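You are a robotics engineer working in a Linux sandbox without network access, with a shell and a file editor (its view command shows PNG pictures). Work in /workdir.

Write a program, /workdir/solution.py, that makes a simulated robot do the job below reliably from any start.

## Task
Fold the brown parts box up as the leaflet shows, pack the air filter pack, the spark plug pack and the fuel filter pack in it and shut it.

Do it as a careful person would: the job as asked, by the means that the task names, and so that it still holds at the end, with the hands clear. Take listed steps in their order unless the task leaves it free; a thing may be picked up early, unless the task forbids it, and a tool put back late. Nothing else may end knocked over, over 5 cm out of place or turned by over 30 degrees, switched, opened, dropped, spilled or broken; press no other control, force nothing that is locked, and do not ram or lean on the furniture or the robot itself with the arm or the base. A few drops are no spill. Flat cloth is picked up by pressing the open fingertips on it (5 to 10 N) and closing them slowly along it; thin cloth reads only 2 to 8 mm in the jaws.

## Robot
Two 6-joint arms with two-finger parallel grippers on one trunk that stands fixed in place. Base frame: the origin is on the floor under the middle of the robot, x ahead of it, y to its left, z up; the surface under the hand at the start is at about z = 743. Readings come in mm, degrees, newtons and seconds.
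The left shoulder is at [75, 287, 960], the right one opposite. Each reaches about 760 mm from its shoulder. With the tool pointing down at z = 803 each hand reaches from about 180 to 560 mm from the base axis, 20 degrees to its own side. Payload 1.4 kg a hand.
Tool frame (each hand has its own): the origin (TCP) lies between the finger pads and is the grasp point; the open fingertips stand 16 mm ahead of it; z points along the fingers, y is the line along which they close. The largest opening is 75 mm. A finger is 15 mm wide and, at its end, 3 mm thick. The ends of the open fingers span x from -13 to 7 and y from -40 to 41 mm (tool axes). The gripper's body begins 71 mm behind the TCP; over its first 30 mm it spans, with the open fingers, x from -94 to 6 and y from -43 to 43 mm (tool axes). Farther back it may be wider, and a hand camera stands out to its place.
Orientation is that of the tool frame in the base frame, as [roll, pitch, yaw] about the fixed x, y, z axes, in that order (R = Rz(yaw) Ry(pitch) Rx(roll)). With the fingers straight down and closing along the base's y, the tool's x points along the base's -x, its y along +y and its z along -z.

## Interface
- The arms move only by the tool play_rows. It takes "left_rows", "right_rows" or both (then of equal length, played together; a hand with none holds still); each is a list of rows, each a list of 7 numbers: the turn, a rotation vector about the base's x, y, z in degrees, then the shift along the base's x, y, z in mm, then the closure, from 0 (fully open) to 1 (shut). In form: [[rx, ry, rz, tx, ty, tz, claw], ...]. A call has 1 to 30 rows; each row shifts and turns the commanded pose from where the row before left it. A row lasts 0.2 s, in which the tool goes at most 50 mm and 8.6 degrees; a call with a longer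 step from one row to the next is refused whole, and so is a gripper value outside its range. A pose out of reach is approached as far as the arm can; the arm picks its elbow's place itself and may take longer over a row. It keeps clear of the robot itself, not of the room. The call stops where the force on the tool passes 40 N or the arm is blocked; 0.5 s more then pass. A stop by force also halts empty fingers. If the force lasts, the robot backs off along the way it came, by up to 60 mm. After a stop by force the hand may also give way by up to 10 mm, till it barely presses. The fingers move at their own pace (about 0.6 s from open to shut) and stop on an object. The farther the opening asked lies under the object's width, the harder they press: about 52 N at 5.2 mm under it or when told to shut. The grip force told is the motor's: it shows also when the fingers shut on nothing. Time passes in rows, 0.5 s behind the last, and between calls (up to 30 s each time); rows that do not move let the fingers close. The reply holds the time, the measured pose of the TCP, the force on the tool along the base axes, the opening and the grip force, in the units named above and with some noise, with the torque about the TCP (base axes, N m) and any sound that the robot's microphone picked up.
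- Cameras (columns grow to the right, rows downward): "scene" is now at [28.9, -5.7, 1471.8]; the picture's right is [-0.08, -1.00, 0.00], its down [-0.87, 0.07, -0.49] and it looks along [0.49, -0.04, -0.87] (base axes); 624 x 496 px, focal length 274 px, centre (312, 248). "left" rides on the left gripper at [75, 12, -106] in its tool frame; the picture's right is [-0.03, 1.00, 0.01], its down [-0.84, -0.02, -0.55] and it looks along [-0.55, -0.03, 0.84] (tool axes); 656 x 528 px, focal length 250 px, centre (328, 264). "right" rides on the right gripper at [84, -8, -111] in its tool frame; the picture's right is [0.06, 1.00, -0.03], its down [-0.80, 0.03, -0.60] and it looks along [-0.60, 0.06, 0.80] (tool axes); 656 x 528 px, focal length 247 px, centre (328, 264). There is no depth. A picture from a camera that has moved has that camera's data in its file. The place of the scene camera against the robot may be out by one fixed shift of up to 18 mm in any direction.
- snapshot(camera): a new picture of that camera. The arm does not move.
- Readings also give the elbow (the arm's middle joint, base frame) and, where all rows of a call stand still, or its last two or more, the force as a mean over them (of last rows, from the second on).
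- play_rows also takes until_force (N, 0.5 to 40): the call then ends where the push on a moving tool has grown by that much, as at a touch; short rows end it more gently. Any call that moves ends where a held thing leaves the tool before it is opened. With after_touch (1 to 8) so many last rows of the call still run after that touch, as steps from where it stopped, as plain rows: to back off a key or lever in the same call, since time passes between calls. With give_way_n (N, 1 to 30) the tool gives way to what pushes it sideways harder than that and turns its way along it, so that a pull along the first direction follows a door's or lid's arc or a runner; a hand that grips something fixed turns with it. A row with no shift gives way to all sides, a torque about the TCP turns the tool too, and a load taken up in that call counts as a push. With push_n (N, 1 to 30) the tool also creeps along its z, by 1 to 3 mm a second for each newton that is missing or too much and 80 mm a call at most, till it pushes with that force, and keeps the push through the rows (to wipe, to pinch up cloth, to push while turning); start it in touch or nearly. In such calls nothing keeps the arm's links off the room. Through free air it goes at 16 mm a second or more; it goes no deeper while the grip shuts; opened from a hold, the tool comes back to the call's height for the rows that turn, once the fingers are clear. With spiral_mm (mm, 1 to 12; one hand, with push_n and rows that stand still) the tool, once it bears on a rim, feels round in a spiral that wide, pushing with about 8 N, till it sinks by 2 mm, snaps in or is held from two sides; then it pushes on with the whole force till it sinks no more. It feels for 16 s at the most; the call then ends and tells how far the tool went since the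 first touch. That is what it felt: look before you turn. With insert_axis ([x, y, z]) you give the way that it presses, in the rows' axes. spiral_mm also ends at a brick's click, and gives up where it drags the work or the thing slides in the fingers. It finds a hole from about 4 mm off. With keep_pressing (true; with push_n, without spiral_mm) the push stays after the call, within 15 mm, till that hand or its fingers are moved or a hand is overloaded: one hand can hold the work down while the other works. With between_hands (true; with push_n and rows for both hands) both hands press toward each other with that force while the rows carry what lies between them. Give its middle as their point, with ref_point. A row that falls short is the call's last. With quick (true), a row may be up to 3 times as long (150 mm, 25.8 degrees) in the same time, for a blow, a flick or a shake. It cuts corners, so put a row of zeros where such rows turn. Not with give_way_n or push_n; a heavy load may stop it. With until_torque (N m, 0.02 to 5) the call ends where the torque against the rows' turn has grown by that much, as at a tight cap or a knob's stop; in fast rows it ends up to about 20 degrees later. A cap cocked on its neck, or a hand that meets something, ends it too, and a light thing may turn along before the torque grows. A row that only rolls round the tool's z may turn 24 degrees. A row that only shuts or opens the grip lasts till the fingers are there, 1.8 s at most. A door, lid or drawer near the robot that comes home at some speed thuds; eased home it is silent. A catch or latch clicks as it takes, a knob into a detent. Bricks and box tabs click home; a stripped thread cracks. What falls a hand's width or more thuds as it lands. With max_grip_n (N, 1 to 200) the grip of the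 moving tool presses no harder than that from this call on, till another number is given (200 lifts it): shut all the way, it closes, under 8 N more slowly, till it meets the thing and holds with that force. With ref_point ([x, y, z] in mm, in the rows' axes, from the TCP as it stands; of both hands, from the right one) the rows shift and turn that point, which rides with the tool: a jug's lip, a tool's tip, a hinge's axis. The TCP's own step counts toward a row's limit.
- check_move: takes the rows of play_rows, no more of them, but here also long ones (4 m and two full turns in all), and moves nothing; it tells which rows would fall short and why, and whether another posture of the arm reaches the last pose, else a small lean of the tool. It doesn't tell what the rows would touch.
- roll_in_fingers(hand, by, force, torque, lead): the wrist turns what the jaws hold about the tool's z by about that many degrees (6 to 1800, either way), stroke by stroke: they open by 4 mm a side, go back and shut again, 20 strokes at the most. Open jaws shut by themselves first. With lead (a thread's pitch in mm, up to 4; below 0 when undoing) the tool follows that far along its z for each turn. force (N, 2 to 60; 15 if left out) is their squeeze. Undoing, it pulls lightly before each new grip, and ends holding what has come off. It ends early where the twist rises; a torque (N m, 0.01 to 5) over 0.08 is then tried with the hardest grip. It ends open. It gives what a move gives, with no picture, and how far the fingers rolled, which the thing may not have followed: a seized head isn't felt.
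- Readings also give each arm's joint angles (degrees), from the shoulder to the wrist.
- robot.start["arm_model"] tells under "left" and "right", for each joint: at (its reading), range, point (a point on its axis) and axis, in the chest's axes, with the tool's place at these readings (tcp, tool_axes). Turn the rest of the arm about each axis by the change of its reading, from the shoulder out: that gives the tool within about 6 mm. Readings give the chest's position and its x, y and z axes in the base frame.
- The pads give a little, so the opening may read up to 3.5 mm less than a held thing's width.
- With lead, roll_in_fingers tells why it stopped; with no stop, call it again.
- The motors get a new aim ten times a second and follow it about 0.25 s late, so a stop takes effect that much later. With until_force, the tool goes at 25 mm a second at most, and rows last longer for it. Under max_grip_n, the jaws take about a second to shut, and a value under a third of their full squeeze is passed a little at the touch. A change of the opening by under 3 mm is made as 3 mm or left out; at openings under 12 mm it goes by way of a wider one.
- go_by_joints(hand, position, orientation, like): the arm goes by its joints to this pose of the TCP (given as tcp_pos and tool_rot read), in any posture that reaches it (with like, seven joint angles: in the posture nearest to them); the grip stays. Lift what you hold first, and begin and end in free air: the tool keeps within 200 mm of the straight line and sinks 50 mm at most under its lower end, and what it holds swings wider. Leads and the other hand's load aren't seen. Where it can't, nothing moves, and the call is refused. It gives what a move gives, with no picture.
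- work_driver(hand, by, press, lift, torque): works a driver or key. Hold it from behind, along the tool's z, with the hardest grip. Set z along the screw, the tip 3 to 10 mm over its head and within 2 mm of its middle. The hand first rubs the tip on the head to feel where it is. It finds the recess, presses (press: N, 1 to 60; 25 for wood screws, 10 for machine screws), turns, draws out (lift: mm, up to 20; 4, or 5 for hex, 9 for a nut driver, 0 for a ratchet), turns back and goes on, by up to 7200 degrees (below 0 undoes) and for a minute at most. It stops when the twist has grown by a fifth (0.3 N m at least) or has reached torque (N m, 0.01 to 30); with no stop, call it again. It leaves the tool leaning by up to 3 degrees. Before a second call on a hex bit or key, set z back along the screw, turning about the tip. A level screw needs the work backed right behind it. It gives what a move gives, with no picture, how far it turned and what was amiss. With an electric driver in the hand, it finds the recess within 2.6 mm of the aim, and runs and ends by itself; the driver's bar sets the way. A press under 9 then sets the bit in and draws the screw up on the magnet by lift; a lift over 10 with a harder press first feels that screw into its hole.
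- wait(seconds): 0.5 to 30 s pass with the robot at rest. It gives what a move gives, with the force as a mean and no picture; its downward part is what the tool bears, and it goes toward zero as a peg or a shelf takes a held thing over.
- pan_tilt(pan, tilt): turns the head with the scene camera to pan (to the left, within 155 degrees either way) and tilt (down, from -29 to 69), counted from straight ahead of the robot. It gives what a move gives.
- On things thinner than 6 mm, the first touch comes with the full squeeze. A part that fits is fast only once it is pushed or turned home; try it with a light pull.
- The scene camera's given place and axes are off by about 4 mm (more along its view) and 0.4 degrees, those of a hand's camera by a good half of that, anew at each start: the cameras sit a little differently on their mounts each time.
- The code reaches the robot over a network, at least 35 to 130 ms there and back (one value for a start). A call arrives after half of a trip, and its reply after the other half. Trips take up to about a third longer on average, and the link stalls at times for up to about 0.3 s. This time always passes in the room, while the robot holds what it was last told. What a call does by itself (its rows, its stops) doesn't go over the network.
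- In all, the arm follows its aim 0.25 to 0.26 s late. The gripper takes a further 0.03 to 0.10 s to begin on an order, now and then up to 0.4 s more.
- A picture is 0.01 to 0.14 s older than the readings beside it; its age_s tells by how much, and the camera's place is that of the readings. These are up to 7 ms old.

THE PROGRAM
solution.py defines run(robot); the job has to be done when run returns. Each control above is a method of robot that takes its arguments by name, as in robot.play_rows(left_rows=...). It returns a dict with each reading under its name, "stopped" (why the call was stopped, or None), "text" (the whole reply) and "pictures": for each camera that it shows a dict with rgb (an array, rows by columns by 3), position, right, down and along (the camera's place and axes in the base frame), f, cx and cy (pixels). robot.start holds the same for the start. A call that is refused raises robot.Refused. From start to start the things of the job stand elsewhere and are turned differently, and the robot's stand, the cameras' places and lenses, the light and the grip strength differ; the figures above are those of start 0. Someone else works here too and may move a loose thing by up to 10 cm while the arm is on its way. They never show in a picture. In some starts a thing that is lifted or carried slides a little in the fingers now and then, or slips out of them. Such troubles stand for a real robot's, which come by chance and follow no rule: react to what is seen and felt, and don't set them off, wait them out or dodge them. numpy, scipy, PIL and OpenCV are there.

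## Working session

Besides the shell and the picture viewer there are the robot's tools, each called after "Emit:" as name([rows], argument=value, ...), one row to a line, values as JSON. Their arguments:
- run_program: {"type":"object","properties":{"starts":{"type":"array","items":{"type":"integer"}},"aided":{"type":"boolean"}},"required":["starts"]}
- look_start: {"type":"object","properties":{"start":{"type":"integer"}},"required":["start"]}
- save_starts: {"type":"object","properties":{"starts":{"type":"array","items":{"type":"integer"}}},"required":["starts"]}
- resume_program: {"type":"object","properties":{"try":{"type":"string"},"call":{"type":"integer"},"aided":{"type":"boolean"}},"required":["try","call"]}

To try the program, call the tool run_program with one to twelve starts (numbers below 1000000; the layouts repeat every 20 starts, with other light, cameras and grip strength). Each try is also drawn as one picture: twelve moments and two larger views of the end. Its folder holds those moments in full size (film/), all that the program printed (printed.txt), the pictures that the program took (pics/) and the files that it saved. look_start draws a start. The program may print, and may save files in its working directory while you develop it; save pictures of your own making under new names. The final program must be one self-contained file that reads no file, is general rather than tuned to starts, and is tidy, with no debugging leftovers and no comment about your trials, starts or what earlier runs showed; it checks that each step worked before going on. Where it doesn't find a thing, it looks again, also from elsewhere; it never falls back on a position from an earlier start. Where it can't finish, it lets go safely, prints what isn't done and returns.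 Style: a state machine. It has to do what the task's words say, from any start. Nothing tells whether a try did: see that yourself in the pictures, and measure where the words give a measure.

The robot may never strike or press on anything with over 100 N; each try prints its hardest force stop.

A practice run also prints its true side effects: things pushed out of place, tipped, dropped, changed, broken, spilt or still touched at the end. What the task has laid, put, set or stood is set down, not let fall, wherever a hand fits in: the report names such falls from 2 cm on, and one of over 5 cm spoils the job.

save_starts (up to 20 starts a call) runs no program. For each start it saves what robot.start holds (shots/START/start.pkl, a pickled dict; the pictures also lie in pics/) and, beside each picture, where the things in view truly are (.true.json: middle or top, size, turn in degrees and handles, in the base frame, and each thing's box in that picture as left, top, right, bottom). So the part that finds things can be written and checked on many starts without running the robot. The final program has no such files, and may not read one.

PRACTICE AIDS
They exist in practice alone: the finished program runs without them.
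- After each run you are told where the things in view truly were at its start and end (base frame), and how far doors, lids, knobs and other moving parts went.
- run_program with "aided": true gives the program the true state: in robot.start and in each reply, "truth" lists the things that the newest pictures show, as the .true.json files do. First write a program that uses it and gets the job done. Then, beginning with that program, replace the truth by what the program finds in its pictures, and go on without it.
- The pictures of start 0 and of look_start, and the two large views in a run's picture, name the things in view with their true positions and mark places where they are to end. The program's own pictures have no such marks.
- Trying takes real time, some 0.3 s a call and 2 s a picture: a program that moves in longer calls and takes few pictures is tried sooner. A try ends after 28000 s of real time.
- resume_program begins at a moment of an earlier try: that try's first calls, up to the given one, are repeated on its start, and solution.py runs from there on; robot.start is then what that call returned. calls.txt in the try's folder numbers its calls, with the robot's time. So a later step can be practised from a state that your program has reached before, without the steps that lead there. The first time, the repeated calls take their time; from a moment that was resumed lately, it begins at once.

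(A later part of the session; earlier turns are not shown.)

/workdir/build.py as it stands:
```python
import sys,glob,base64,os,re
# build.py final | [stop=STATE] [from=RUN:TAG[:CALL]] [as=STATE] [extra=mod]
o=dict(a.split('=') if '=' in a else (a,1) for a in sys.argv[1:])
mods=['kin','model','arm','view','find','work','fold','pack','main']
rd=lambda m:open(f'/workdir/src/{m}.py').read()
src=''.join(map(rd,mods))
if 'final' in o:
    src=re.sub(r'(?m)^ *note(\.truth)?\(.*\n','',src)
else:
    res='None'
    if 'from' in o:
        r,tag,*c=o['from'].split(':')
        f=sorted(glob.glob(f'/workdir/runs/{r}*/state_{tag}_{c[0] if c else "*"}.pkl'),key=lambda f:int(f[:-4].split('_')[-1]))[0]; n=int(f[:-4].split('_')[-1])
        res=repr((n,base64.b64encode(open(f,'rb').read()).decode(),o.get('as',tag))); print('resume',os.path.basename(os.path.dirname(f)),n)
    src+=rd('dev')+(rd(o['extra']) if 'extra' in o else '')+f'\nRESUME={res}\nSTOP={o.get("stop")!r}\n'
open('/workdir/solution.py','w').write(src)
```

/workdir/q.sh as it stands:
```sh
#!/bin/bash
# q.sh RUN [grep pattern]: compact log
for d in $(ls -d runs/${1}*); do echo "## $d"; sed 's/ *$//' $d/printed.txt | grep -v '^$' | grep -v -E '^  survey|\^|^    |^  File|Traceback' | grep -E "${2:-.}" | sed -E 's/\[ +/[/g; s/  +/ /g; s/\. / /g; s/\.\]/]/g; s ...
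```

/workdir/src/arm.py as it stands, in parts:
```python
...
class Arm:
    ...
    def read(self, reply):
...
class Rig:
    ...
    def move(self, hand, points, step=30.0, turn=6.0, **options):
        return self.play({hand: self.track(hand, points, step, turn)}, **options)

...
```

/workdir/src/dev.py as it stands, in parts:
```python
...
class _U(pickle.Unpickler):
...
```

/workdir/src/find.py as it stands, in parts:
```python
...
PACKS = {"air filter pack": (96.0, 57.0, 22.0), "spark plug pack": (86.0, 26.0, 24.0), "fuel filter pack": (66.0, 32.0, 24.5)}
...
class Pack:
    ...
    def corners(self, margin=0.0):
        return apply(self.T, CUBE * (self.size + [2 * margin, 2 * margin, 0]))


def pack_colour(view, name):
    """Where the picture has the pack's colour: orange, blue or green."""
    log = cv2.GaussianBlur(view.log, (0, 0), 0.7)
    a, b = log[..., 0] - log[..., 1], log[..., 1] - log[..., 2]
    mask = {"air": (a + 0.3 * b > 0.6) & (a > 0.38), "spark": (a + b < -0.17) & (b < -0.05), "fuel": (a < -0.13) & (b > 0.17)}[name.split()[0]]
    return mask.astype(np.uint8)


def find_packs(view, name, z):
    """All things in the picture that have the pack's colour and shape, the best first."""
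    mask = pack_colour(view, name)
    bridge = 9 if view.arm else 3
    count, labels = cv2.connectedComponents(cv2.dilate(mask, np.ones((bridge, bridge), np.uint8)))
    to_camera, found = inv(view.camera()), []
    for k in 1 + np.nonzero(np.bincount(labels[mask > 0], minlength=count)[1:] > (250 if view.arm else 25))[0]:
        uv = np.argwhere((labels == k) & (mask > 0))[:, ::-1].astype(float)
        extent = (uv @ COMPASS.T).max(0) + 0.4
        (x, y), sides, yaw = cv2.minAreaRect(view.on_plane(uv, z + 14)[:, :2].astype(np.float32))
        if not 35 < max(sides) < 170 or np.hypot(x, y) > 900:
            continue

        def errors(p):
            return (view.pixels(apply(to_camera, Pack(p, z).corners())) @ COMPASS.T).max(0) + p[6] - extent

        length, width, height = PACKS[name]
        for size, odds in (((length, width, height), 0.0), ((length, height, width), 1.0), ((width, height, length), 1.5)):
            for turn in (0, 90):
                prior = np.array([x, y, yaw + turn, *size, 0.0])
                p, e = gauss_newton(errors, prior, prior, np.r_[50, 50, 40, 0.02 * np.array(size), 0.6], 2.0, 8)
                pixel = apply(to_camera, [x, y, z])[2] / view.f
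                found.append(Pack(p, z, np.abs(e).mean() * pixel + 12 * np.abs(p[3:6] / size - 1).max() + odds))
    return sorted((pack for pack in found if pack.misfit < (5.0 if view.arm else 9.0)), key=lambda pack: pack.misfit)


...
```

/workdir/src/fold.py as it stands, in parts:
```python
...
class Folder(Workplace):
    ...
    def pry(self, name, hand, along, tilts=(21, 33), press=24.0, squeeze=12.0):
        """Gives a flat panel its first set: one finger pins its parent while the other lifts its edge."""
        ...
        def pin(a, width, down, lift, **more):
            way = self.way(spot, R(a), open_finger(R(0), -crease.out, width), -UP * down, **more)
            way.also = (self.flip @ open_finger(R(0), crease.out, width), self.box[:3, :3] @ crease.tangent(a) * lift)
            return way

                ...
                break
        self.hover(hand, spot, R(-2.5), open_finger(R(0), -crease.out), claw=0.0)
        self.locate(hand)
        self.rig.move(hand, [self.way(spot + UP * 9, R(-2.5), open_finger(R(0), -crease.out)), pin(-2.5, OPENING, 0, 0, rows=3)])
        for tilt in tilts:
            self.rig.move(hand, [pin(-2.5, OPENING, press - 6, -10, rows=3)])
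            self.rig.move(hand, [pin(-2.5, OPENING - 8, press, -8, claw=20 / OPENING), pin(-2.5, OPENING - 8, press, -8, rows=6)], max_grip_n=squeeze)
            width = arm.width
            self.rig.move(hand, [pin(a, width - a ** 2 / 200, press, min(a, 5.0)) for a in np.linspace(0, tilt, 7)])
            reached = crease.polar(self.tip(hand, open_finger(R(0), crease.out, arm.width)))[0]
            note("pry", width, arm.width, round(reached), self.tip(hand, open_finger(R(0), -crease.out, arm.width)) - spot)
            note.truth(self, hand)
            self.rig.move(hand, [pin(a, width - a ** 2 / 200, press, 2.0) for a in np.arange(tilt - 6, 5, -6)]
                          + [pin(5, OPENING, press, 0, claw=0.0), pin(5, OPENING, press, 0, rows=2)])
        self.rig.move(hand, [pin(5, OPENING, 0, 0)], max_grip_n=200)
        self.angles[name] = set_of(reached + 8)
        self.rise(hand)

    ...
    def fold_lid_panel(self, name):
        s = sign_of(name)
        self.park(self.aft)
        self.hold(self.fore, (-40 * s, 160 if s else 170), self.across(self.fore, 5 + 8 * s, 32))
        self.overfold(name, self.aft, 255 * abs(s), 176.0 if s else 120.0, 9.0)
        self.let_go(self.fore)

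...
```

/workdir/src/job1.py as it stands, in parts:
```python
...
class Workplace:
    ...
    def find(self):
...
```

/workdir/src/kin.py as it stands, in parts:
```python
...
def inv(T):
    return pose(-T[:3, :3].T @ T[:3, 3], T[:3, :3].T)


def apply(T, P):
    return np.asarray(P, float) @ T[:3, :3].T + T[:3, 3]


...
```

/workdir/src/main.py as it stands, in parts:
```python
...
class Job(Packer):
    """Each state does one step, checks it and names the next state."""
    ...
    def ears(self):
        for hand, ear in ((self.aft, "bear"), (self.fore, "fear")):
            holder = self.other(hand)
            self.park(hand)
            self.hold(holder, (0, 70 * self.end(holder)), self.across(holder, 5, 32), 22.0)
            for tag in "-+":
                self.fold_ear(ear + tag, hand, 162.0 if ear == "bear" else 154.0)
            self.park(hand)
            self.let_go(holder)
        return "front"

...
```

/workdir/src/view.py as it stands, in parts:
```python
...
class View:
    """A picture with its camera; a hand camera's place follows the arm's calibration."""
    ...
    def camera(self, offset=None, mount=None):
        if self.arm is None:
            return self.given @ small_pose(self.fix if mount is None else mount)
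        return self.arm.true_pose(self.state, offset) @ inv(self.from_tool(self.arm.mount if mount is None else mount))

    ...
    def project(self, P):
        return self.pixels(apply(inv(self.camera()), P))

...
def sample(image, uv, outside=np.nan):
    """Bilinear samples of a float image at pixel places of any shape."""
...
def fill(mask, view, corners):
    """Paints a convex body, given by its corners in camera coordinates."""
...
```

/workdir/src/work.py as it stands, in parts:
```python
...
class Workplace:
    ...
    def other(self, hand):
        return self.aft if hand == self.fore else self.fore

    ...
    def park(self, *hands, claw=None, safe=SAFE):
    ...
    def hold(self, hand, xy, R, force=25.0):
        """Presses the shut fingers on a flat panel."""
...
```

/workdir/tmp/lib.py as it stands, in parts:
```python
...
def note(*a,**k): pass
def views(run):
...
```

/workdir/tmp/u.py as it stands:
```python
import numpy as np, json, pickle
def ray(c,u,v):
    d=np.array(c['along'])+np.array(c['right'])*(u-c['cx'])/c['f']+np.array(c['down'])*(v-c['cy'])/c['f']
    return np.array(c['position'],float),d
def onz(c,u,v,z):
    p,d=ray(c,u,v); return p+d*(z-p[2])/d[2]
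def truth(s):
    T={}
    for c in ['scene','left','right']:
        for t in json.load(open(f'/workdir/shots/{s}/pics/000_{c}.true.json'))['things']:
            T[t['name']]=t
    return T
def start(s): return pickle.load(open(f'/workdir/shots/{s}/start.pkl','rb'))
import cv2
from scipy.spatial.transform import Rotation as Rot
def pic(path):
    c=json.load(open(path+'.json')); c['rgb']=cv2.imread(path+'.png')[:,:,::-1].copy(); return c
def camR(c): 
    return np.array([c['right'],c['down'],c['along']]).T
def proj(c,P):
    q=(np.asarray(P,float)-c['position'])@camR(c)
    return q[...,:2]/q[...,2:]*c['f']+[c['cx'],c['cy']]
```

```bash
cd /workdir && python3 - <<'E'
import re
p='src/main.py'; s=open(p).read()
s=s.replace('''            holder = self.other(hand)
            self.park(hand)
            self.hold(holder, (0, 70''','''            holder = self.other(hand)
            if ear == "fear":
                self.pry("inner", self.fore, -22, (24, 33, 33))
            self.park(hand)
            self.hold(holder, (0, 70''')
s=s.replace('''        self.park(self.aft)
        self.pry("inner", self.fore, -15, (24,))
''','')
open(p,'w').write(s)
p='src/fold.py'; s=open(p).read()
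s=s.replace('''            self.rig.move(hand, [pin(a, width - a ** 2 / 200, press, min(a, 5.0)) for a in np.linspace(0, tilt, 7)])
''','''            widths = []
            for part in np.split(np.linspace(0, tilt, 9), 3):
                self.rig.move(hand, [pin(a, width - a ** 2 / 200, press, min(a, 5.0)) for a in part])
                widths.append(arm.width)
''').replace('note("pry", width, arm.width,','note("pry", width, *widths,')
open(p,'w').write(s)
E
python3 build.py; cat tmp/meas.py; cat tmp/lib.py
```

```text
from lib import *
import sys,time
for run in sys.argv[1:]:
  for i,v in enumerate(views(run)):
    r=v.r; A=r['true']; T=inv(v.camera())@r['box']
    if ':' not in r['tag'] or r['tag'].split(':')[1] not in NAMES: continue
    r['box']=align(v,r['box'],r['angles'])[0]; T=inv(v.camera())@r['box']
    n=r['tag'].split(':')[1]; angs=np.arange(-45 if 'ear' in n else 0,121,3.); t=time.time()
    ch=[{**r['angles'],n:a} for a in angs]
    e=np.array([edge_evidence(v,T@stacked_poses(c),family(n)[:1 if 'fold' in r['tag'] else 9]) for c in ch])
    sc=-100*region_costs(v,r['box'],ch); k=sc.argmax()
    print(r['tag'][-10:],v.name[0],'%.0f>r%.0f,e%.0f,b%.0f'%(A[n]+A['rim']*(n=='inner'),angs[k],angs[e.argmax()],angs[(sc+0.15*e).argmax()]),'%.0f/%.1f'%(sc[k]-np.median(sc),sc[k]-sc[abs(angs-angs[k])>12].max()),end='; ' if v.arm else '\n')
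print(time.time()-t)
import sys; sys.path.insert(0,'/workdir/tmp')
from u import *
for _n in ('kin','model','arm','view','find'): exec(compile(open(f'/workdir/src/{_n}.py').read(),_n,'exec'))
np.set_printoptions(suppress=True,linewidth=200,precision=2)
import glob
def note(*a,**k): pass
def views(run):
    d=glob.glob(f'/workdir/runs/{run}*')[0]; V=pickle.load(open(d+'/views.pkl','rb')); fs=sorted(glob.glob(d+'/pics/*.png'),key=lambda f:int(f.split('/')[-1].split('_')[0])); fs=fs[-len(V):]
    st=start(7); arms={h:Arm(h,st) for h in HANDS}
    for r,f in zip(V,fs):
        assert r['cam'] in f
        v=View.__new__(View); v.rgb=cv2.imread(f)[...,::-1].copy(); v.log=np.log(v.rgb.astype(np.float32)+6); v.f=r['f']; v.centre=r['centre']; v.arm=arms.get(r['cam']); v.name=r['cam']
        v.camera=lambda *a,C=r['C']:C; v.gripper=cv2.imdecode(r['gripper'],0); v.slope=v.bench=None; v.r=r
        for h,(T,w,q) in r['hands'].items():
            if h!=v.name: a=arms[h]; a.width=w; a.q_read=q; a.as_read=T; v.hide(a)
        yield v
def align(v,box,angles):
    x=np.zeros(6); S=stacked_poses(angles); T=inv(v.camera())@box
    f=lambda x:T@small_pose(x)@S
    for reach in (10,5,3) if v.arm else (4,3,3):
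        m,n=match_edges(v,f(x),reach); x,e=gauss_newton(lambda x:misses(v,f(x),m),x,0,np.array([3,3,1.5,.3,.3,1]),max(.6,reach/5))
    return box@small_pose(x),x,(abs(e)<1.2).sum()/max(n,40)
def overlay(v,box,angles,size=(400,320)):
    P=inv(v.camera())@box@stacked_poses(angles); Q=place(P,EDGE_OWNER,EDGE); uv=v.pixels(Q[in_sight(P,Q)]); m=v.rgb[...,::-1]
    if v.arm is None: c=v.project(apply(box,[0,60,0])).astype(int); o=c-[110,88]; k=size[0]/220; m=m[o[1]:o[1]+176,o[0]:o[0]+220]
    else: o=0; k=size[0]/656
    m=cv2.resize(m,size,interpolation=cv2.INTER_CUBIC); m=cv2.convertScaleAbs(m,alpha=min(2,235/np.percentile(m,97)))
    for p in (uv-o+.5)*k-.5:
        if 0<=p[0]<size[0]-1 and 0<=p[1]<size[1]-1: m[int(round(p[1])),int(round(p[0]))]=(255,255,0)
    return m if v.arm is None else m[::-1,::-1]
def sheet(ims,cols=3):
    ims=list(ims)
    while len(ims)%cols: ims.append(ims[0]*0)
    cv2.imwrite('/workdir/tmp/a.png',np.vstack([np.hstack(ims[i:i+cols]) for i in range(0,len(ims),cols)]))
```

Emit:
run_program(starts=[8,9,6,2], aided=true)

```text
start 8: the program ran to its end; ended at 1160 s after 809 calls; force stops 0; side effects: none; picture: runs/055_start8/film.png
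truly, at the start (base frame, mm): brown parts box middle [339.0, 13.0, 736.0], turned 162.0 degrees; air filter pack middle [488.0, 267.0, 745.0], turned -165.0 degrees; brown parts box inside top [338.0, 11.0, 737.0], turned 162.0 degrees; spark plug pack middle [465.0, -252.0, 747.0], turned 88.0 degrees; fuel filter pack middle [428.0, -394.0, 747.0], turned -31.0 degrees; brown parts box right side middle [222.0, 51.0, 736.0], turned to 0.0 degrees (shut 90.0, open 0.0); brown parts box right front ear middle [256.0, 154.0, 736.0], turned to -0.0 degrees (shut 90.0, open 0.0); brown parts box right back ear middle [188.0, -51.0, 736.0], turned to 0.0 degrees (shut 90.0, open 0.0); brown parts box lid middle [272.0, -188.0, 736.0], turned to 0.0 degrees (shut 90.0, open 0.0); brown parts box left lid wing middle [378.0, -226.0, 736.0], turned to 0.0 degrees (shut 90.0, open 0.0); brown parts box front wall middle [373.0, 116.0, 736.0], turned to -0.0 degrees (shut 90.0, open 0.0); brown parts box back wall middle [305.0, -90.0, 736.0], turned to -0.0 degrees (shut 90.0, open 0.0); brown parts box lid flap middle [242.0, -281.0, 736.0], turned to 0.0 degrees (shut 90.0, open 0.0); brown parts box wall top middle [382.0, 144.0, 736.0], turned to -0.0 degrees (shut 90.0, open 0.0); brown parts box inner wall middle [391.0, 172.0, 736.0], turned to -0.0 degrees (shut 90.0, open 0.0); brown parts box left back ear middle [422.0, -128.0, 736.0], turned to 0.0 degrees (shut 90.0, open 0.0)
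truly, at the end (base frame, mm): brown parts box middle [386.0, -20.0, 736.0], turned 175.0 degrees; air filter pack middle [384.0, -40.0, 748.0], turned 87.0 degrees; brown parts box inside top [386.0, -22.0, 737.0], turned 175.0 degrees; spark plug pack middle [325.0, 4.0, 750.0], turned 82.0 degrees; fuel filter pack middle [447.0, -12.0, 750.0], turned 87.0 degrees; brown parts box lid flap middle [368.0, -226.0, 890.0], turned to 57.2 degrees (shut 90.0, open 0.0); brown parts box right lid wing middle [285.0, -172.0, 818.0], turned to 102.7 degrees (shut 90.0, open 0.0); brown parts box lid middle [371.0, -195.0, 805.0], turned to 53.7 degrees (shut 90.0, open 0.0); brown parts box right back ear middle [305.0, -87.0, 768.0], turned to 99.4 degrees (shut 90.0, open 0.0); brown parts box back wall middle [376.0, -128.0, 738.0], turned to 4.2 degrees (shut 90.0, open 0.0); brown parts box inner wall middle [400.0, 147.0, 736.0], turned to -0.1 degrees (shut 90.0, open 0.0); brown parts box wall top middle [398.0, 118.0, 736.0], turned to 0.1 degrees (shut 90.0, open 0.0); brown parts box right front ear middle [319.0, 66.0, 768.0], turned to 86.6 degrees (shut 90.0, open 0.0); brown parts box front wall middle [395.0, 88.0, 736.0], turned to 0.0 degrees (shut 90.0, open 0.0)
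truly, parts that move: brown parts box right side turns from 90 (shut) to 0 (open) degrees: 0 at the start, 0 to 157 on the way, 77 at the end; brown parts box right front ear turns from 90 (shut) to 0 (open) degrees: -0 at the start, -63.1 to 161.2 on the way, 86.6 at the end; brown parts box right back ear turns from 90 (shut) to 0 (open) degrees: 0 at the start, -63.1 to 165.5 on the way, 99.4 at the end; brown parts box lid turns from 90 (shut) to 0 (open) degrees: 0 at the start, -0.9 to 125.8 on the way, 53.7 at the end; brown parts box left lid wing turns from 90 (shut) to 0 (open) degrees: 0 at the start, 0 to 172 on the way, 102.8 at the end; brown parts box front wall turns from 90 (shut) to 0 (open) degrees: -0 at the start, -0.1 to 6 on the way, 0 at the end; brown parts box back wall turns from 90 (shut) to 0 (open) degrees: -0 at the start, -0.5 to 58 on the way, 4.2 at the end; brown parts box lid flap turns from 90 (shut) to 0 (open) degrees: 0 at the start, 0 to 111.5 on the way, 57.2 at the end

start 9: the program ran to its end; ended at 1145 s after 815 calls; force stops 0; side effects: none; picture: runs/055_start9/film.png
truly, at the start (base frame, mm): brown parts box middle [519.0, 120.0, 742.0], turned 21.0 degrees; air filter pack middle [424.0, -154.0, 752.0], turned -22.0 degrees; brown parts box inside top [518.0, 122.0, 743.0], turned 21.0 degrees; spark plug pack middle [570.0, 475.0, 753.0], turned 170.0 degrees; fuel filter pack middle [453.0, -308.0, 752.0], turned -91.0 degrees; brown parts box left lid wing middle [337.0, 281.0, 742.0], turned to 0.0 degrees (shut 90.0, open 0.0); brown parts box left back ear middle [365.0, 177.0, 742.0], turned to 0.0 degrees (shut 90.0, open 0.0); brown parts box lid middle [444.0, 317.0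, 742.0], turned to 0.0 degrees (shut 90.0, open 0.0); brown parts box back wall middle [480.0, 221.0, 742.0], turned to -0.0 degrees (shut 90.0, open 0.0); brown parts box lid flap middle [409.0, 409.0, 742.0], turned to 0.0 degrees (shut 90.0, open 0.0); brown parts box left side middle [404.0, 76.0, 742.0], turned to 0.0 degrees (shut 90.0, open 0.0); brown parts box right lid wing middle [548.0, 360.0, 742.0], turned to 0.0 degrees (shut 90.0, open 0.0); brown parts box right back ear middle [595.0, 264.0, 742.0], turned to 0.0 degrees (shut 90.0, open 0.0); brown parts box left front ear middle [442.0, -24.0, 742.0], turned to -0.0 degrees (shut 90.0, open 0.0); brown parts box right side middle [634.0, 164.0, 742.0], turned to 0.0 degrees (shut 90.0, open 0.0); brown parts box front wall middle [557.0, 19.0, 742.0], turned to -0.0 degrees (shut 90.0, open 0.0)
truly, at the end (base frame, mm): brown parts box middle [403.0, -96.0, 742.0], turned 0.0 degrees; air filter pack middle [400.0, -96.0, 755.0], turned -91.0 degrees; brown parts box inside top [403.0, -95.0, 743.0], turned 0.0 degrees; spark plug pack middle [345.0, -95.0, 756.0], turned 90.0 degrees; brown parts box left front ear middle [335.0, -174.0, 768.0], turned to 89.6 degrees (shut 90.0, open 0.0); brown parts box wall top middle [402.0, -175.0, 795.0], turned to 90.3 degrees (shut 90.0, open 0.0); brown parts box front wall middle [402.0, -178.0, 768.0], turned to 89.5 degrees (shut 90.0, open 0.0); brown parts box inner wall middle [402.0, -171.0, 769.0], turned to 89.0 degrees (shut 90.0, open 0.0); brown parts box lid flap middle [403.0, -166.0, 766.0], turned to 85.1 degrees (shut 90.0, open 0.0); brown parts box left side middle [307.0, -96.0, 768.0], turned to 90.1 degrees (shut 90.0, open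 0.0); brown parts box left lid wing middle [315.0, -91.0, 771.0], turned to 102.3 degrees (shut 90.0, open 0.0); brown parts box lid middle [403.0, -89.0, 791.0], turned to 94.6 degrees (shut 90.0, open 0.0)
truly, parts that move: brown parts box left lid wing turns from 90 (shut) to 0 (open) degrees: 0 at the start, 0 to 172 on the way, 102.3 at the end; brown parts box left back ear turns from 90 (shut) to 0 (open) degrees: 0 at the start, -71.5 to 165.7 on the way, 89.5 at the end; brown parts box lid turns from 90 (shut) to 0 (open) degrees: 0 at the start, -0.5 to 94.6 on the way, 94.6 at the end; brown parts box back wall turns from 90 (shut) to 0 (open) degrees: -0 at the start, -0.2 to 90.5 on the way, 87.8 at the end; brown parts box lid flap turns from 90 (shut) to 0 (open) degrees: 0 at the start, 0 to 129.3 on the way, 85.1 at the end; brown parts box left side turns from 90 (shut) to 0 (open) degrees: 0 at the start, 0 to 159.2 on the way, 90.1 at the end; brown parts box right lid wing turns from 90 (shut) to 0 (open) degrees: 0 at the start, 0 to 172 on the way, 95.3 at the end; brown parts box right back ear turns from 90 (shut) to 0 (open) degrees: 0 at the start, -21.2 to 162.6 on the way, 89.5 at the end

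start 6: the program ran to its end; ended at 108 s after 76 calls; force stops 0; side effects: kit spark on the floor; picture: runs/055_start6/film.png
truly, at the start (base frame, mm): brown parts box middle [304.0, 97.0, 742.0], turned 20.0 degrees; air filter pack middle [562.0, -67.0, 751.0], turned 31.0 degrees; brown parts box inside top [303.0, 99.0, 743.0], turned 20.0 degrees; spark plug pack middle [396.0, -152.0, 752.0], turned 156.0 degrees; fuel filter pack middle [63.0, 497.0, 753.0], turned -66.0 degrees; brown parts box left front ear middle [226.0, -47.0, 742.0], turned to -0.0 degrees (shut 90.0, open 0.0); brown parts box front wall middle [341.0, -5.0, 742.0], turned to -0.0 degrees (shut 90.0, open 0.0); brown parts box wall top middle [352.0, -33.0, 742.0], turned to -0.0 degrees (shut 90.0, open 0.0); brown parts box inner wall middle [362.0, -60.0, 742.0], turned to -0.0 degrees (shut 90.0, open 0.0); brown parts box left side middle [188.0, 54.0, 742.0], turned to 0.0 degrees (shut 90.0, open 0.0); brown parts box right lid wing middle [335.0, 337.0, 742.0], turned to 0.0 degrees (shut 90.0, open 0.0); brown parts box lid middle [230.0, 295.0, 742.0], turned to 0.0 degrees (shut 90.0, open 0.0); brown parts box right back ear middle [382.0, 241.0, 742.0], turned to 0.0 degrees (shut 90.0, open 0.0); brown parts box back wall middle [266.0, 199.0, 742.0], turned to -0.0 degrees (shut 90.0, open 0.0); brown parts box lid flap middle [196.0, 387.0, 742.0], turned to 0.0 degrees (shut 90.0, open 0.0); brown parts box right front ear middle [456.0, 39.0, 742.0], turned to -0.0 degrees (shut 90.0, open 0.0)
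truly, at the end (base frame, mm): brown parts box middle [304.0, 97.0, 742.0], turned 20.0 degrees; air filter pack middle [503.0, -414.0, 751.0], turned -60.0 degrees; brown parts box inside top [303.0, 99.0, 743.0], turned 20.0 degrees; spark plug pack middle [225.0, -491.0, 13.0], turned -88.0 degrees; brown parts box right back ear middle [382.0, 241.0, 742.0], turned to 0.0 degrees (shut 90.0, open 0.0); leaflet middle [544.0, 424.0, 873.0], turned -45.0 degrees; brown parts box right side middle [419.0, 140.0, 742.0], turned to 0.0 degrees (shut 90.0, open 0.0); brown parts box left side middle [188.0, 54.0, 742.0], turned to 0.0 degrees (shut 90.0, open 0.0); brown parts box left front ear middle [226.0, -47.0, 742.0], turned to -0.0 degrees (shut 90.0, open 0.0); brown parts box inner wall middle [362.0, -60.0, 742.0], turned to -0.0 degrees (shut 90.0, open 0.0)
truly, parts that move: brown parts box left front ear turns from 90 (shut) to 0 (open) degrees: -0 at the start, -0 to -0 on the way, -0 at the end; brown parts box front wall turns from 90 (shut) to 0 (open) degrees: -0 at the start, -0 to -0 on the way, -0 at the end; brown parts box wall top turns from 90 (shut) to 0 (open) degrees: -0 at the start, -0 to -0 on the way, -0 at the end; brown parts box inner wall turns from 90 (shut) to 0 (open) degrees: -0 at the start, -0 to -0 on the way, -0 at the end; brown parts box left side turns from 90 (shut) to 0 (open) degrees: 0 at the start, 0 to 0 on the way, 0 at the end; brown parts box right lid wing turns from 90 (shut) to 0 (open) degrees: 0 at the start, 0 to 0 on the way, 0 at the end; brown parts box lid turns from 90 (shut) to 0 (open) degrees: 0 at the start, 0 to 0 on the way, 0 at the end; brown parts box right back ear turns from 90 (shut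) to 0 (open) degrees: 0 at the start, 0 to 0 on the way, 0 at the end

start 2: the program ran to its end; ended at 613 s after 459 calls; force stops 0; side effects: none; picture: runs/055_start2/film.png
truly, at the start (base frame, mm): brown parts box middle [278.0, 39.0, 735.0], turned 13.0 degrees; air filter pack middle [335.0, 443.0, 745.0], turned -150.0 degrees; brown parts box inside top [278.0, 41.0, 737.0], turned 13.0 degrees; spark plug pack middle [331.0, -286.0, 746.0], turned 20.0 degrees; fuel filter pack middle [225.0, -218.0, 746.0], turned 167.0 degrees; brown parts box inner wall middle [315.0, -124.0, 735.0], turned to -0.0 degrees (shut 90.0, open 0.0); brown parts box wall top middle [308.0, -96.0, 735.0], turned to -0.0 degrees (shut 90.0, open 0.0); brown parts box front wall middle [302.0, -66.0, 735.0], turned to -0.0 degrees (shut 90.0, open 0.0); brown parts box back wall middle [255.0, 145.0, 735.0], turned to -0.0 degrees (shut 90.0, open 0.0); brown parts box right back ear middle [375.0, 171.0, 735.0], turned to 0.0 degrees (shut 90.0, open 0.0); brown parts box left front ear middle [182.0, -92.0, 735.0], turned to -0.0 degrees (shut 90.0, open 0.0); brown parts box right front ear middle [422.0, -39.0, 735.0], turned to -0.0 degrees (shut 90.0, open 0.0); brown parts box lid middle [232.0, 245.0, 735.0], turned to 0.0 degrees (shut 90.0, open 0.0); brown parts box right side middle [399.0, 66.0, 735.0], turned to 0.0 degrees (shut 90.0, open 0.0); brown parts box right lid wing middle [342.0, 273.0, 735.0], turned to 0.0 degrees (shut 90.0, open 0.0); brown parts box left back ear middle [135.0, 117.0, 735.0], turned to 0.0 degrees (shut 90.0, open 0.0)
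truly, at the end (base frame, mm): brown parts box middle [376.0, -42.0, 735.0], turned -4.0 degrees; air filter pack middle [335.0, 443.0, 745.0], turned -150.0 degrees; brown parts box inside top [376.0, -40.0, 737.0], turned -4.0 degrees; spark plug pack middle [391.0, -373.0, 746.0], turned 0.0 degrees; fuel filter pack middle [377.0, -433.0, 746.0], turned 180.0 degrees; brown parts box lid flap middle [398.0, 267.0, 735.0], turned to 0.0 degrees (shut 90.0, open 0.0); brown parts box lid middle [391.0, 169.0, 735.0], turned to 0.0 degrees (shut 90.0, open 0.0); brown parts box right lid wing middle [503.0, 164.0, 735.0], turned to 0.0 degrees (shut 90.0, open 0.0); brown parts box back wall middle [383.0, 66.0, 735.0], turned to -0.0 degrees (shut 90.0, open 0.0); brown parts box left back ear middle [314.0, 42.0, 762.0], turned to 88.2 degrees (shut 90.0, open 0.0); brown parts box right back ear middle [449.0, 33.0, 762.0], turned to 86.5 degrees (shut 90.0, open 0.0); brown parts box wall top middle [370.0, -120.0, 788.0], turned to 89.9 degrees (shut 90.0, open 0.0); brown parts box front wall middle [370.0, -124.0, 762.0], turned to 89.5 degrees (shut 90.0, open 0.0); leaflet middle [641.0, 23.0, 866.0], turned -96.0 degrees; green shorts middle [359.0, -784.0, 761.0], its own corners (two of the hem, then the upper outer ends) [[402.0, -822.0, 735.0], [399.0, -696.0, 735.0], [401.0, -755.0, 746.0], [449.0, -786.0, 735.0]], the middle of its top edge [385.0, -644.0, 767.0], 24% lying open; brown parts box left side middle [279.0, -35.0, 762.0], turned to 89.2 degrees (shut 90.0, open 0.0)
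truly, parts that move: brown parts box inner wall turns from 90 (shut) to 0 (open) degrees: -0 at the start, -0.3 to 106.8 on the way, 89.3 at the end; brown parts box wall top turns from 90 (shut) to 0 (open) degrees: -0 at the start, -0 to 97.1 on the way, 89.9 at the end; brown parts box front wall turns from 90 (shut) to 0 (open) degrees: -0 at the start, -0.1 to 91 on the way, 89.5 at the end; brown parts box back wall turns from 90 (shut) to 0 (open) degrees: -0 at the start, -1 to 0.2 on the way, -0 at the end; brown parts box right back ear turns from 90 (shut) to 0 (open) degrees: 0 at the start, -20.4 to 161.4 on the way, 86.5 at the end; brown parts box left front ear turns from 90 (shut) to 0 (open) degrees: -0 at the start, -49.3 to 163.4 on the way, 89.6 at the end; brown parts box right front ear turns from 90 (shut) to 0 (open) degrees: -0 at the start, -20.5 to 158.7 on the way, 89.6 at the end; brown parts box lid turns from 90 (shut) to 0 (open) degrees: 0 at the start, -0.1 to 0.8 on the way, 0 at the end
```

```bash
cd /workdir && W=150 ./q.sh 055_start8 | grep -v -E 'hold|seek|^T end|calibrate|locate (left|right) 0\.[7-9].*\{\}' | sed -n '/sides/,/== pack/p'
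```

```text
== sides call 190 t 303.6
 pry 65.5 65.2 57.0 54.3 28 [1.9 2.3 -2.2]
T n200 388 108 736 177 0 d [5 -2 -0] side+=3
 pry 62.8 62.3 55.5 55.3 43 [0.1 0.6 -4.1]
T n207 386 108 736 178 0 d [7 -2 -0] side+=9
T pry:side+ n212 385 108 736 178 0 d [8 -2 -0]
 locate left 0.63 117 [-2.8 -0 -0.1] {}
 pry 69.4 69.0 68.3 55.5 29 [-4.1 1.6 -0.2]
T n222 386 107 736 178 0 d [4 -1 -0] side-=9
 pry 64.2 61.7 55.1 54.5 42 [-8.2 1.4 -0.1]
T n229 389 106 736 177 0 d [1 0 -0] side-=44
T pry:side- n234 389 106 736 177 0 d [1 0 -0] side-=19
 locate left 0.96 146 [2.5 1.9 0.6] {'side+': -14.0}
 12/2 19/2 25/3 35/4 47/5 61/5 75/5 90/5 99/4 118/5 138/4 140/3 142/5 143/6 145/8 147/10 151/11 152/13 156/14 157/14
T n263 389 107 736 177 0 d [3 -3 -0] bear+=-20 side+=144 fear+=-20
T fold_side:side+ n272 389 107 736 178 0 d [3 -3 -0] bear+=-7 side+=70 fear+=-7
 locate right 0.75 137 [1.4 -0.6 -0.4] {'side-': -2.0}
 17/2 28/2 34/2 44/3 54/4 74/4 84/3 91/4 103/4 118/5 134/4 138/4 141/5 144/7 146/8 149/10 151/11 154/13 159/13
T n301 390 107 736 178 0 d [4 -2 -0] side-=157 fear-=-63 bear-=-63
T fold_side:side- n310 390 107 736 178 0 d [4 -2 -0] side-=81 fear-=-32 bear-=-32
== ears call 311 t 478.9
 locate right 0.7 206 [2.4 0.2 -0.4] {'side-': 6.0, 'bear-': 2.0}
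 -24/1 -11/0 0/0 13/0 22/0 33/1 38/1 43/2 60/4 83/3 98/2 110/1 130/1 144/0 156/0 164/0
T n336 390 107 736 178 0 d [6 -3 -0] bear-=166
T fold_ear:bear- n340 390 107 736 178 0 d [6 -3 -0] side-=88 bear-=89
 locate right 0.71 210 [-1.1 0.2 0.2] {'side+': -2.0, 'bear+': 6.0}
 -16/1 -4/0 4/0 15/1 27/1 39/1 47/2 64/2 78/2 94/1 112/1 128/0 144/0 159/0 163/0
T n360 390 107 736 178 0 d [5 -3 -0] bear+=165 side+=78
T fold_ear:bear+ n364 390 107 736 178 0 d [5 -3 -0] bear+=90 side+=84
 locate left 0.47 165 [1 -0.6 -0.3] {}
 pry 72.9 67.7 55.1 54.8 34 [1.3 -0.4 -0.6]
T n377 390 109 736 178 0 d [6 -4 -0]
 pry 73.2 67.1 54.3 53.9 45 [1.4 -2.2 -0.4]
T n384 391 108 736 178 0 d [5 -3 -0]
 pry 64.7 62.7 54.3 53.8 43 [1.8 -7.1 -0.6]
T n391 391 107 736 178 0 d [5 -2 -0]
T pry:inner n396 391 106 736 178 0 d [5 -1 -0]
 locate left 0.64 227 [-0.5 -0.4 -0.3] {'side-': 1.0, 'fear-': 3.0}
 -19/1 -8/0 4/0 17/0 28/0 40/1 51/1 63/1 75/1 86/1 101/2 116/1 133/1 149/0 155/0
T n420 391 107 736 178 0 d [5 -2 -0] side-=81 fear-=161
T fold_ear:fear- n424 391 107 736 178 0 d [5 -2 -0] side-=86 fear-=88
 locate left 0.58 236 [3.1 1.3 1.3] {'side+': 3.0, 'fear+': 7.0}
 -13/1 2/0 12/0 21/0 33/1 47/1 59/1 70/1 83/2 98/2 116/1 128/1 144/1 154/0
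T n443 391 107 736 178 0 d [8 -3 -0] side+=78 fear+=160
T fold_ear:fear+ n447 391 107 736 178 0 d [8 -3 -0] side+=84 fear+=86
== front call 450 t 658.1
 locate left 0.7 183 [-1.4 -0.4 -1 ] {'inner': -2.0}
 12/1 22/0 30/0 38/0 46/0 54/0 62/0 70/0 77/0 85/0 90/0
T n470 391 107 736 178 0 d [6 -3 -0]
 9/0 22/0 35/0 46/0 58/0 70/1 83/1 99/1
 pinch 2.5 [-2.1 -76.6 8.1]
 pinch 0.0 [-2 -76.2 8.3]
 pinch 0.0 [-2 -76.2 8.3]
T n484 391 107 736 178 0 d [6 -3 -0] fear+=90
 latch 0 0.0 [-6.9 -80.6 0.2] 0
 latch -6 0.0 [-7.7 -79.6 0.1] 0
 latch -12 0.0 [-8.1 -78.3 0.4] 0
 latch -12 0.0 [-8.1 -78.3 0.4] 0
 latch -17 0.0 [-8.6 -79.7 0.8] 0
T latch_front n492 391 107 736 178 0 d [6 -3 -0] fear+=86
 locate left 0.42 169 [-1.5 -0.5 0.1] {}
 press [-39.2 -73.6 1.6]
T press_down:left n502 392 107 736 178 0 d [5 -3 -0]
== pack call 505 t 736.5
```

```bash
cd /workdir && ./q.sh 055_start6 | tail -22; ./q.sh 055_start2 | tail -6
```

```text
T air f [562.0, -67.0, 751.0] 31.0 0 [92.0, 55.0, 22.0]
T spark [396.0, -152.0, 752.0] 156.0 0 [84.0, 25.0, 25.0]
T fuel [63.0, 497.0, 753.0] -66.0 0 [67.0, 32.0, 26.0]
== clear call 26 t 34.3
 sight air [559.8 -66.2] [1.2 0.7] [92.6 55.7 21.8] 0.8
 pick right (0, 20, 0)
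 width 53.8 55.67615439791384
 lack 0.9 53.8
 seek air [501.1 -413.1] [94.5 56.7 21.9] 1.2 5
 seek spark [395.6 -152.9] [84.4 25.9 23.9] 1.6 4
 seek fuel [727.4 -399.8] [65.2 31.7 24.3] 4.5 2
T end n46 304 97 742 20 0 d [-2 -0 2]
T air f [503.0, -414.0, 751.0] -60.0 0 [92.0, 55.0, 22.0]
== clear call 46 t 65.1
 sight spark [391.3 -152.6] [4.3 0.3] [82.2 25.7 23.8] 1.1
 pick right (180, 0, 0)
 width 24.8 25.72737273282552
 lack 2.5 24.8
 # 61 heard: thud
 seek air [501.1 -413.1] [94.5 56.7 21.9] 1.2 5
 seek fuel [727.1 -400.2] [64.8 31.7 24.3] 4.6 2
<run_path>.Trouble: the spark is not to be seen
 press [-0.8 -78.6 49.8]
T press_down:right n450 376 -42 735 -4 0 d [6 -1 7] inner=89 rim=90
T end n453 376 -42 735 -4 0 d [6 -1 7]
== pack call 453 t 606.4
 seek air [343.8 446.6] [94.4 56.5 21.9] 1.4 5
<run_path>.Trouble: the air is not where it was seen
```

```bash
cd /workdir && ls runs/055_start6/pics | tr '\n' ' '; ls runs/055_start2/pics | tail -4; cat tmp/pk2.py; cat tmp/mos.py; cat tmp/u.py; ./q.sh 055_start6 | head -12
```

```text
000_left.json 000_left.png 000_right.json 000_right.png 000_scene.json 000_scene.png 003_scene.json 003_scene.png 007_left.json 007_left.png 010_left.json 010_left.png 015_right.json 015_right.png 019_right.json 019_right.png 022_scene.json 022_scene.png 024_scene.json 024_scene.png 026_scene.json 026_scene.png 028_scene.json 028_scene.png 029_scene.json 029_scene.png 033_right.json 033_right.png 052_scene.json 052_scene.png 053_scene.json 053_scene.png 056_right.json 056_right.png 076_scene.json 076_scene.png 078_scene.json 078_scene.png 080_scene.json 080_scene.png 082_scene.json 082_scene.png 084_scene.json 084_scene.png 086_scene.json 086_scene.png 494_scene.json
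494_scene.png
497_left.json
497_left.png
from lib import *
import json,time
ims=[];E=[]
for s in range(40):
    st=start(s); v=View(st['pictures']['scene']); T=truth(s); b=T['brown parts box']; z=b['foot_top_z'][0]
    seen={t['name'] for t in json.load(open(f'/workdir/shots/{s}/pics/000_scene.true.json'))['things']}
    P=[]
    for n in PACKS:
        f=find_packs(v,n,z)
        if f: P.append(f[0])
        if n in seen:
            t=T[n]
            if not f: print(s,n,'missed',t['centre']); continue
            p=f[0]; d=p.T[:2,3]-t['centre'][:2]; dy=(np.degrees(np.arctan2(p.T[1,0],p.T[0,0]))-t['yaw']+90)%180-90
            E.append([*d,dy,p.misfit])
            if np.hypot(*d)>28 or abs(dy)>12 or p.size[2]>28: print(s,n,d,dy,p.size,p.misfit)
        elif f and (n not in T or np.hypot(*(f[0].T[:2,3]-T[n]['centre'][:2]))>40): print(s,n,'false?',f[0].T[:2,3],f[0].size,f[0].misfit)
    if s in (0,4,5,6,9,10,13,35,36,17,38,19):
        pl,_=find_blank(v,z); B=flat_pose(pl); be=Bench(v,B,P)
        cells=np.stack(np.mgrid[:300,:500],-1)*3+be.ORIGIN
        m=sample(v.rgb[...,::-1].astype(np.float32),v.project(np.dstack([cells,np.full((300,500),z)])),0.0); m=np.clip(m*200/np.percentile(m,95),0,255).astype(np.uint8)
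        m[np.abs(be.room)<2.5]=(255,0,255); m[np.abs(be.depth)<2]=(255,255,0)
        ims.append(m[::-1,::-1][30:280,50:450])
print(np.std(E,0),np.percentile(np.array(E)[:,3],[50,90]),len(E))
cv2.imwrite('/workdir/tmp/a.png',np.vstack([np.hstack(ims[i:i+3]) for i in range(0,12,3)]))
import sys,glob,cv2,numpy as np
# mos.py run cols scale sel...   sel: index into sorted pics (python slice or int); hand pics are turned upright
fs=sorted(glob.glob(glob.glob(f'/workdir/runs/{sys.argv[1]}*')[0]+'/pics/*.png'))
cols=int(sys.argv[2]); sc=float(sys.argv[3]); sel=[]
for a in sys.argv[4:]:
    if a in('left','right','scene'): fs=[f for f in fs if a in f]; continue
    sel+= fs[slice(*[int(x) if x else None for x in a.split(':')])] if ':' in a else [fs[int(a)]]
ims=[]
for f in sel:
    m=cv2.imread(f)
    if 'scene' in f: m=cv2.resize(m[130:380,157:467],(656,528),interpolation=cv2.INTER_CUBIC)
    else: m=m[::-1,::-1].copy()
    m=cv2.convertScaleAbs(m,alpha=min(2,235/np.percentile(m,97)))
    m=cv2.resize(m,None,fx=sc,fy=sc,interpolation=cv2.INTER_AREA); cv2.putText(m,f.split('/')[-1][:-4],(3,14),0,.5,(0,255,255),1); ims.append(m)
while len(ims)%cols: ims.append(ims[0]*0)
cv2.imwrite('/workdir/tmp/a.png',np.vstack([np.hstack(ims[i:i+cols]) for i in range(0,len(ims),cols)]))
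import numpy as np, json, pickle
def ray(c,u,v):
    d=np.array(c['along'])+np.array(c['right'])*(u-c['cx'])/c['f']+np.array(c['down'])*(v-c['cy'])/c['f']
    return np.array(c['position'],float),d
def onz(c,u,v,z):
    p,d=ray(c,u,v); return p+d*(z-p[2])/d[2]
def truth(s):
    T={}
    for c in ['scene','left','right']:
        for t in json.load(open(f'/workdir/shots/{s}/pics/000_{c}.true.json'))['things']:
            T[t['name']]=t
    return T
def start(s): return pickle.load(open(f'/workdir/shots/{s}/start.pkl','rb'))
import cv2
from scipy.spatial.transform import Rotation as Rot
def pic(path):
    c=json.load(open(path+'.json')); c['rgb']=cv2.imread(path+'.png')[:,:,::-1].copy(); return c
def camR(c): 
    return np.array([c['right'],c['down'],c['along']]).T
def proj(c,P):
    q=(np.asarray(P,float)-c['position'])@camR(c)
    return q[...,:2]/q[...,2:]*c['f']+[c['cx'],c['cy']]
## runs/055_start6
== survey call 0 t 0.0
 blank [308 105 742 20] 0.57462543
 calibrate left 2 [0.2 -0.2 -0.1 -0.9 1.7 -3 ] [-1.6 1.5 1.4 -0.1 -0.1 -0 ] [307.5 99.4 746.8 20.7]
 calibrate right 2 [0.1 0.1 -0.3 1.4 -0.1 -4.4] [0.3 2.3 -0.1 -0 0.1 -0 ] [301.6 96.6 744.4 20.4]
 seek air [558.7 -66.7] [94.8 56.6 21.9] 1.0 4
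 seek spark [395.8 -153 ] [84.2 25.9 23.9] 1.7 4
 seek fuel [725 -402] [65.5 31.7 24.3] 6.0 2
 goal [390 -100] 0.0
T end n26 304 97 742 20 0 d [-2 -0 2]
T air f [562.0, -67.0, 751.0] 31.0 0 [92.0, 55.0, 22.0]
T spark [396.0, -152.0, 752.0] 156.0 0 [84.0, 25.0, 25.0]
```

```bash
cd /workdir && cat > tmp/st.py <<'E'
# load a saved job state offline: from st import *; job=load('055_start6','clear')
import sys,glob,zlib,io,pickle; sys.path.insert(0,'/workdir/tmp')
from u import *
__name0=__name__
for _n in ('kin','model','arm','view','find','work','fold','pack','main','dev'): exec(compile(open(f'/workdir/src/{_n}.py').read(),_n,'exec'))
def load(run,tag,k=0):
    f=sorted(glob.glob(f'/workdir/runs/{run}*/state_{tag}_*.pkl'),key=lambda f:int(f[:-4].split('_')[-1]))[k]
    u=_U(io.BytesIO(zlib.decompress(open(f,'rb').read()))); u.robot=None
    job=Job.__new__(Job); job.__dict__.update(u.load()); return job
def benchmap(v,be):
    cells=np.stack(np.mgrid[:300,:500],-1)*3+be.ORIGIN
    m=sample(v.rgb[...,::-1].astype(np.float32),v.project(np.dstack([cells,np.full((300,500),be.z)])),0.0); m=np.clip(m*200/np.percentile(m,95),0,255).astype(np.uint8)
    m[np.abs(be.rooms)<2.5]=(255,0,255); m[np.abs(be.depths)<2]=(255,255,0); return m[::-1,::-1]
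E
cd tmp && python3 - <<'E'
from st import *
import lib
job=load('055_start6','clear'); V=list(lib.views('055_start6'))
v=[v for v in V if v.name=='scene' and v.r['n']<=26][-2]
m=benchmap(v,job.bench)
a=cv2.resize(cv2.imread('/workdir/runs/055_start2/pics/497_left.png'),(373,300))
cv2.imwrite('a.png',np.hstack([m,a]))
E
```

```text
(no output)
```

View /workdir/tmp/a.png

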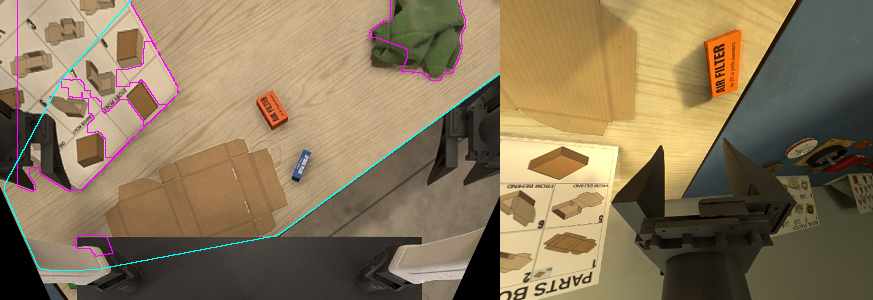

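```bash
cd /workdir/tmp && python3 - <<'E'
from lib import *
v=list(views('055_start2'))[-1]
m=pack_colour(v,'air filter pack'); print(m.sum())
for u,w in ((100,100),(395,70),(290,100),(20,200)):
    l=v.log[w-2:w+3,u-2:u+3].mean((0,1)); print(l[0]-l[1],l[1]-l[2])
# colour statistics of card / packs over all shots
import json
rows={}
for s in range(40):
    st=start(s)
    for c in ('scene','left','right'):
        p=st['pictures'][c]; L=np.log(p['rgb'].astype(np.float32)+6)
        for t in json.load(open(f'/workdir/shots/{s}/pics/000_{c}.true.json'))['things']:
            if t['name'] in ('air filter pack','brown parts box lid'):
                l,tp,r,b=map(int,t['box']); w=L[tp+(b-tp)//3:b-(b-tp)//3,l+(r-l)//3:r-(r-l)//3].reshape(-1,3)
                if len(w)>4:
                    a=w[:,0]-w[:,1]; bb=w[:,1]-w[:,2]; k=a>=np.percentile(a,60)
                    rows.setdefault((t['name'],c=='scene'),[]).append([np.median(a[k]),np.median(bb[k])])
for k,r in rows.items(): print(k,len(r),np.percentile(r,[0,10,50,90,100],axis=0).T)
E
```

```text
9102
0.24014902 0.57221127
0.7428899 1.7246482
0.14571619 0.47185326
0.16550112 0.5119872Traceback (most recent call last):
  File "<stdin>", line 15, in <module>
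KeyError: 'box'
```

```bash
cd /workdir/tmp && python3 - <<'E'
from lib import *
import lib
v=list(views('055_start2'))[-1]
src=open('/workdir/src/find.py').read().replace('(5.0 if view.arm else 9.0)','50'); exec(src)
z=v.r['box'][2,3]; print(z)
for zz in (z,z-4,z-7):
  for p in find_packs(v,'air filter pack',zz)[:2]: print(zz,p.T[:2,3],p.size,p.misfit)
m=pack_colour(v,'air filter pack'); n,lab,st,c=cv2.connectedComponentsWithStats(cv2.dilate(m,np.ones((9,9),np.uint8))); print(st)
E
cd ..; ./q.sh 055_start2 'calib|blank|sight|off|goal|slid|^T end|width|lack' | head -30
```

```text
742.2836402059876
[[     0      0    656    528 329210]
 [   355      0    178    241  12034]
 [   499    240     56     37    837]
 [   618    243     38     22    643]
 [   570    256      9      9     81]
 [   536    264     27     24    312]
 [   565    268     91     40   2393]
 [    81    272     23     16    241]
 [   618    306     16     20    288]
 [   637    310     12     17    191]
 [   631    331     11     13    138]]
## runs/055_start2
 blank [278 42 742 12] 0.5858738
 calibrate left 2 [0.4 -0.3 -0.1 -1 1.1 -5.1] [-1.6 -0 -2.2 0 -0.1 0.1] [284.3 41.4 737.6 12.7]
 calibrate right 2 [1 -0.1 -0.2 -1.2 3 -0.1] [-1.4 -0.2 3.2 0 -0.1 -0.1] [284.4 35.8 737.1 12.8]
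 goal [380 -55] -2.9986294095020343
T end n22 278 39 735 13 0 d [6 -3 2]
 sight spark [335.7 -288.7] [4.3 0.1] [82.1 25.6 23.8] 0.9
 width 25.1 25.63749041616358
 lack -0.5 25.1
T end n42 278 39 735 13 0 d [6 -3 2]
 sight fuel [228.1 -219.9] [2.5 7.5] [63.5 31.3 24.3] 0.9
 width 30.0 31.319535726440158
 lack -0.3 30.0
T end n62 278 39 735 13 0 d [6 -3 2]
T end n63 278 39 735 13 0 d [6 -3 2]
 blank [284 36 737.1 12 ] 0.5847818
 off 139 16
 slide 1.0 [(60, 220), (0, -50)]
 slid [131.9 -132.7 0 ] [59.1 -107 0 ] [29.9 -42.6 0 ] [19.9 -2.4 0 ] [-9.1 5.5 4.3] [-1.2 10 4.5] [-6.7 4.5 9 ] [-4.5 -3.1 6.2]
T end n80 362 -27 735 -2 0 d [-78 63 2]
 blank [368 -30 737.1 -2 ] 0.9555011
 off 28 2
 slide 1.0 [(0, 220), (0, -50)]
 slid [18.2 -24.2 0 ] [10.7 -24.1 0 ] [38 -35.8 0 ] [9 -8.7 0 ] [-1.4 4.7 4.3] [-3.4 12.5 4.3] [-4.2 3.2 10.1] [-1.4 -0.7 1.8]
T end n99 373 -49 735 -3 0 d [-5 19 2]
 blank [380 -51 737.1 -2 ] 0.94756335
 off 2 0
 calibrate left 4 [0.1 0.2 -1 -0.2 1.7 -5.8] [-1.6 -0.1 -1.5 0 -0.1 -0 ] [381.6 -42.6 737.6 -3 ]
 calibrate right 4 [1.2 -0.5 -0.3 -1 3 0.8] [-1.9 -0.6 3.1 -0.2 -0 0.1] [379.2 -47 742.3 -3.2]
T end n133 373 -49 735 -3 0 d [6 2 7]
```

```bash
cd /workdir/tmp && python3 - <<'E'
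from lib import *
import json
rows={}
for s in range(40):
    st=start(s); T=truth(s)
    v=View(st['pictures']['scene']); L=cv2.GaussianBlur(v.log,(0,0),0.7)
    z=T['brown parts box']['foot_top_z'][0]
    c=sample(L,v.project(np.array(T['brown parts box']['centre'])))
    for n in PACKS:
        if n not in T: continue
        f=[p for p in find_packs(v,n,z) if np.hypot(*(p.T[:2,3]-T[n]['centre'][:2]))<30]
        if not f: continue
        m=np.zeros(v.rgb.shape[:2],np.uint8); fill(m,v,apply(inv(v.camera()),f[0].corners())); m=cv2.erode(m,np.ones((3,3),np.uint8))
        w=L[m>0]; a=w[:,0]-w[:,1]; b=w[:,1]-w[:,2]
        sc={'a':a+.3*b,'s':-a-b,'f':-a}[n[0]]
        rows.setdefault(n,[]).append([np.percentile(sc,25),np.percentile(sc,75),np.median(b),np.median(w.mean(1))-c.mean(),f[0].misfit])
for k,r in rows.items(): print(k,len(r),'\n',np.percentile(r,[0,10,50,90,100],axis=0).T)
E
```

```text
air filter pack 36 
 [[ 0.09  0.58  0.77  0.89  0.92]
 [ 0.48  0.77  0.89  1.05  1.15]
 [ 0.2   0.46  0.62  0.9   1.  ]
 [-0.54 -0.46 -0.23  0.03  0.08]
 [ 0.52  0.7   1.16  3.66  8.88]]
fuel filter pack 36 
 [[-0.07  0.04  0.16  0.26  0.32]
 [ 0.21  0.28  0.4   0.53  0.63]
 [ 0.29  0.34  0.49  0.64  0.7 ]
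 [-0.66 -0.44 -0.24  0.08  0.17]
 [ 0.63  0.76  1.29  2.42  7.17]]
spark plug pack 26 
 [[-0.23  0.09  0.2   0.34  0.46]
 [ 0.39  0.46  0.67  0.79  0.95]
 [-0.42 -0.33 -0.24 -0.17 -0.15]
 [-0.54 -0.47 -0.15  0.11  0.32]
 [ 1.02  1.09  1.38  2.83  7.14]]
```

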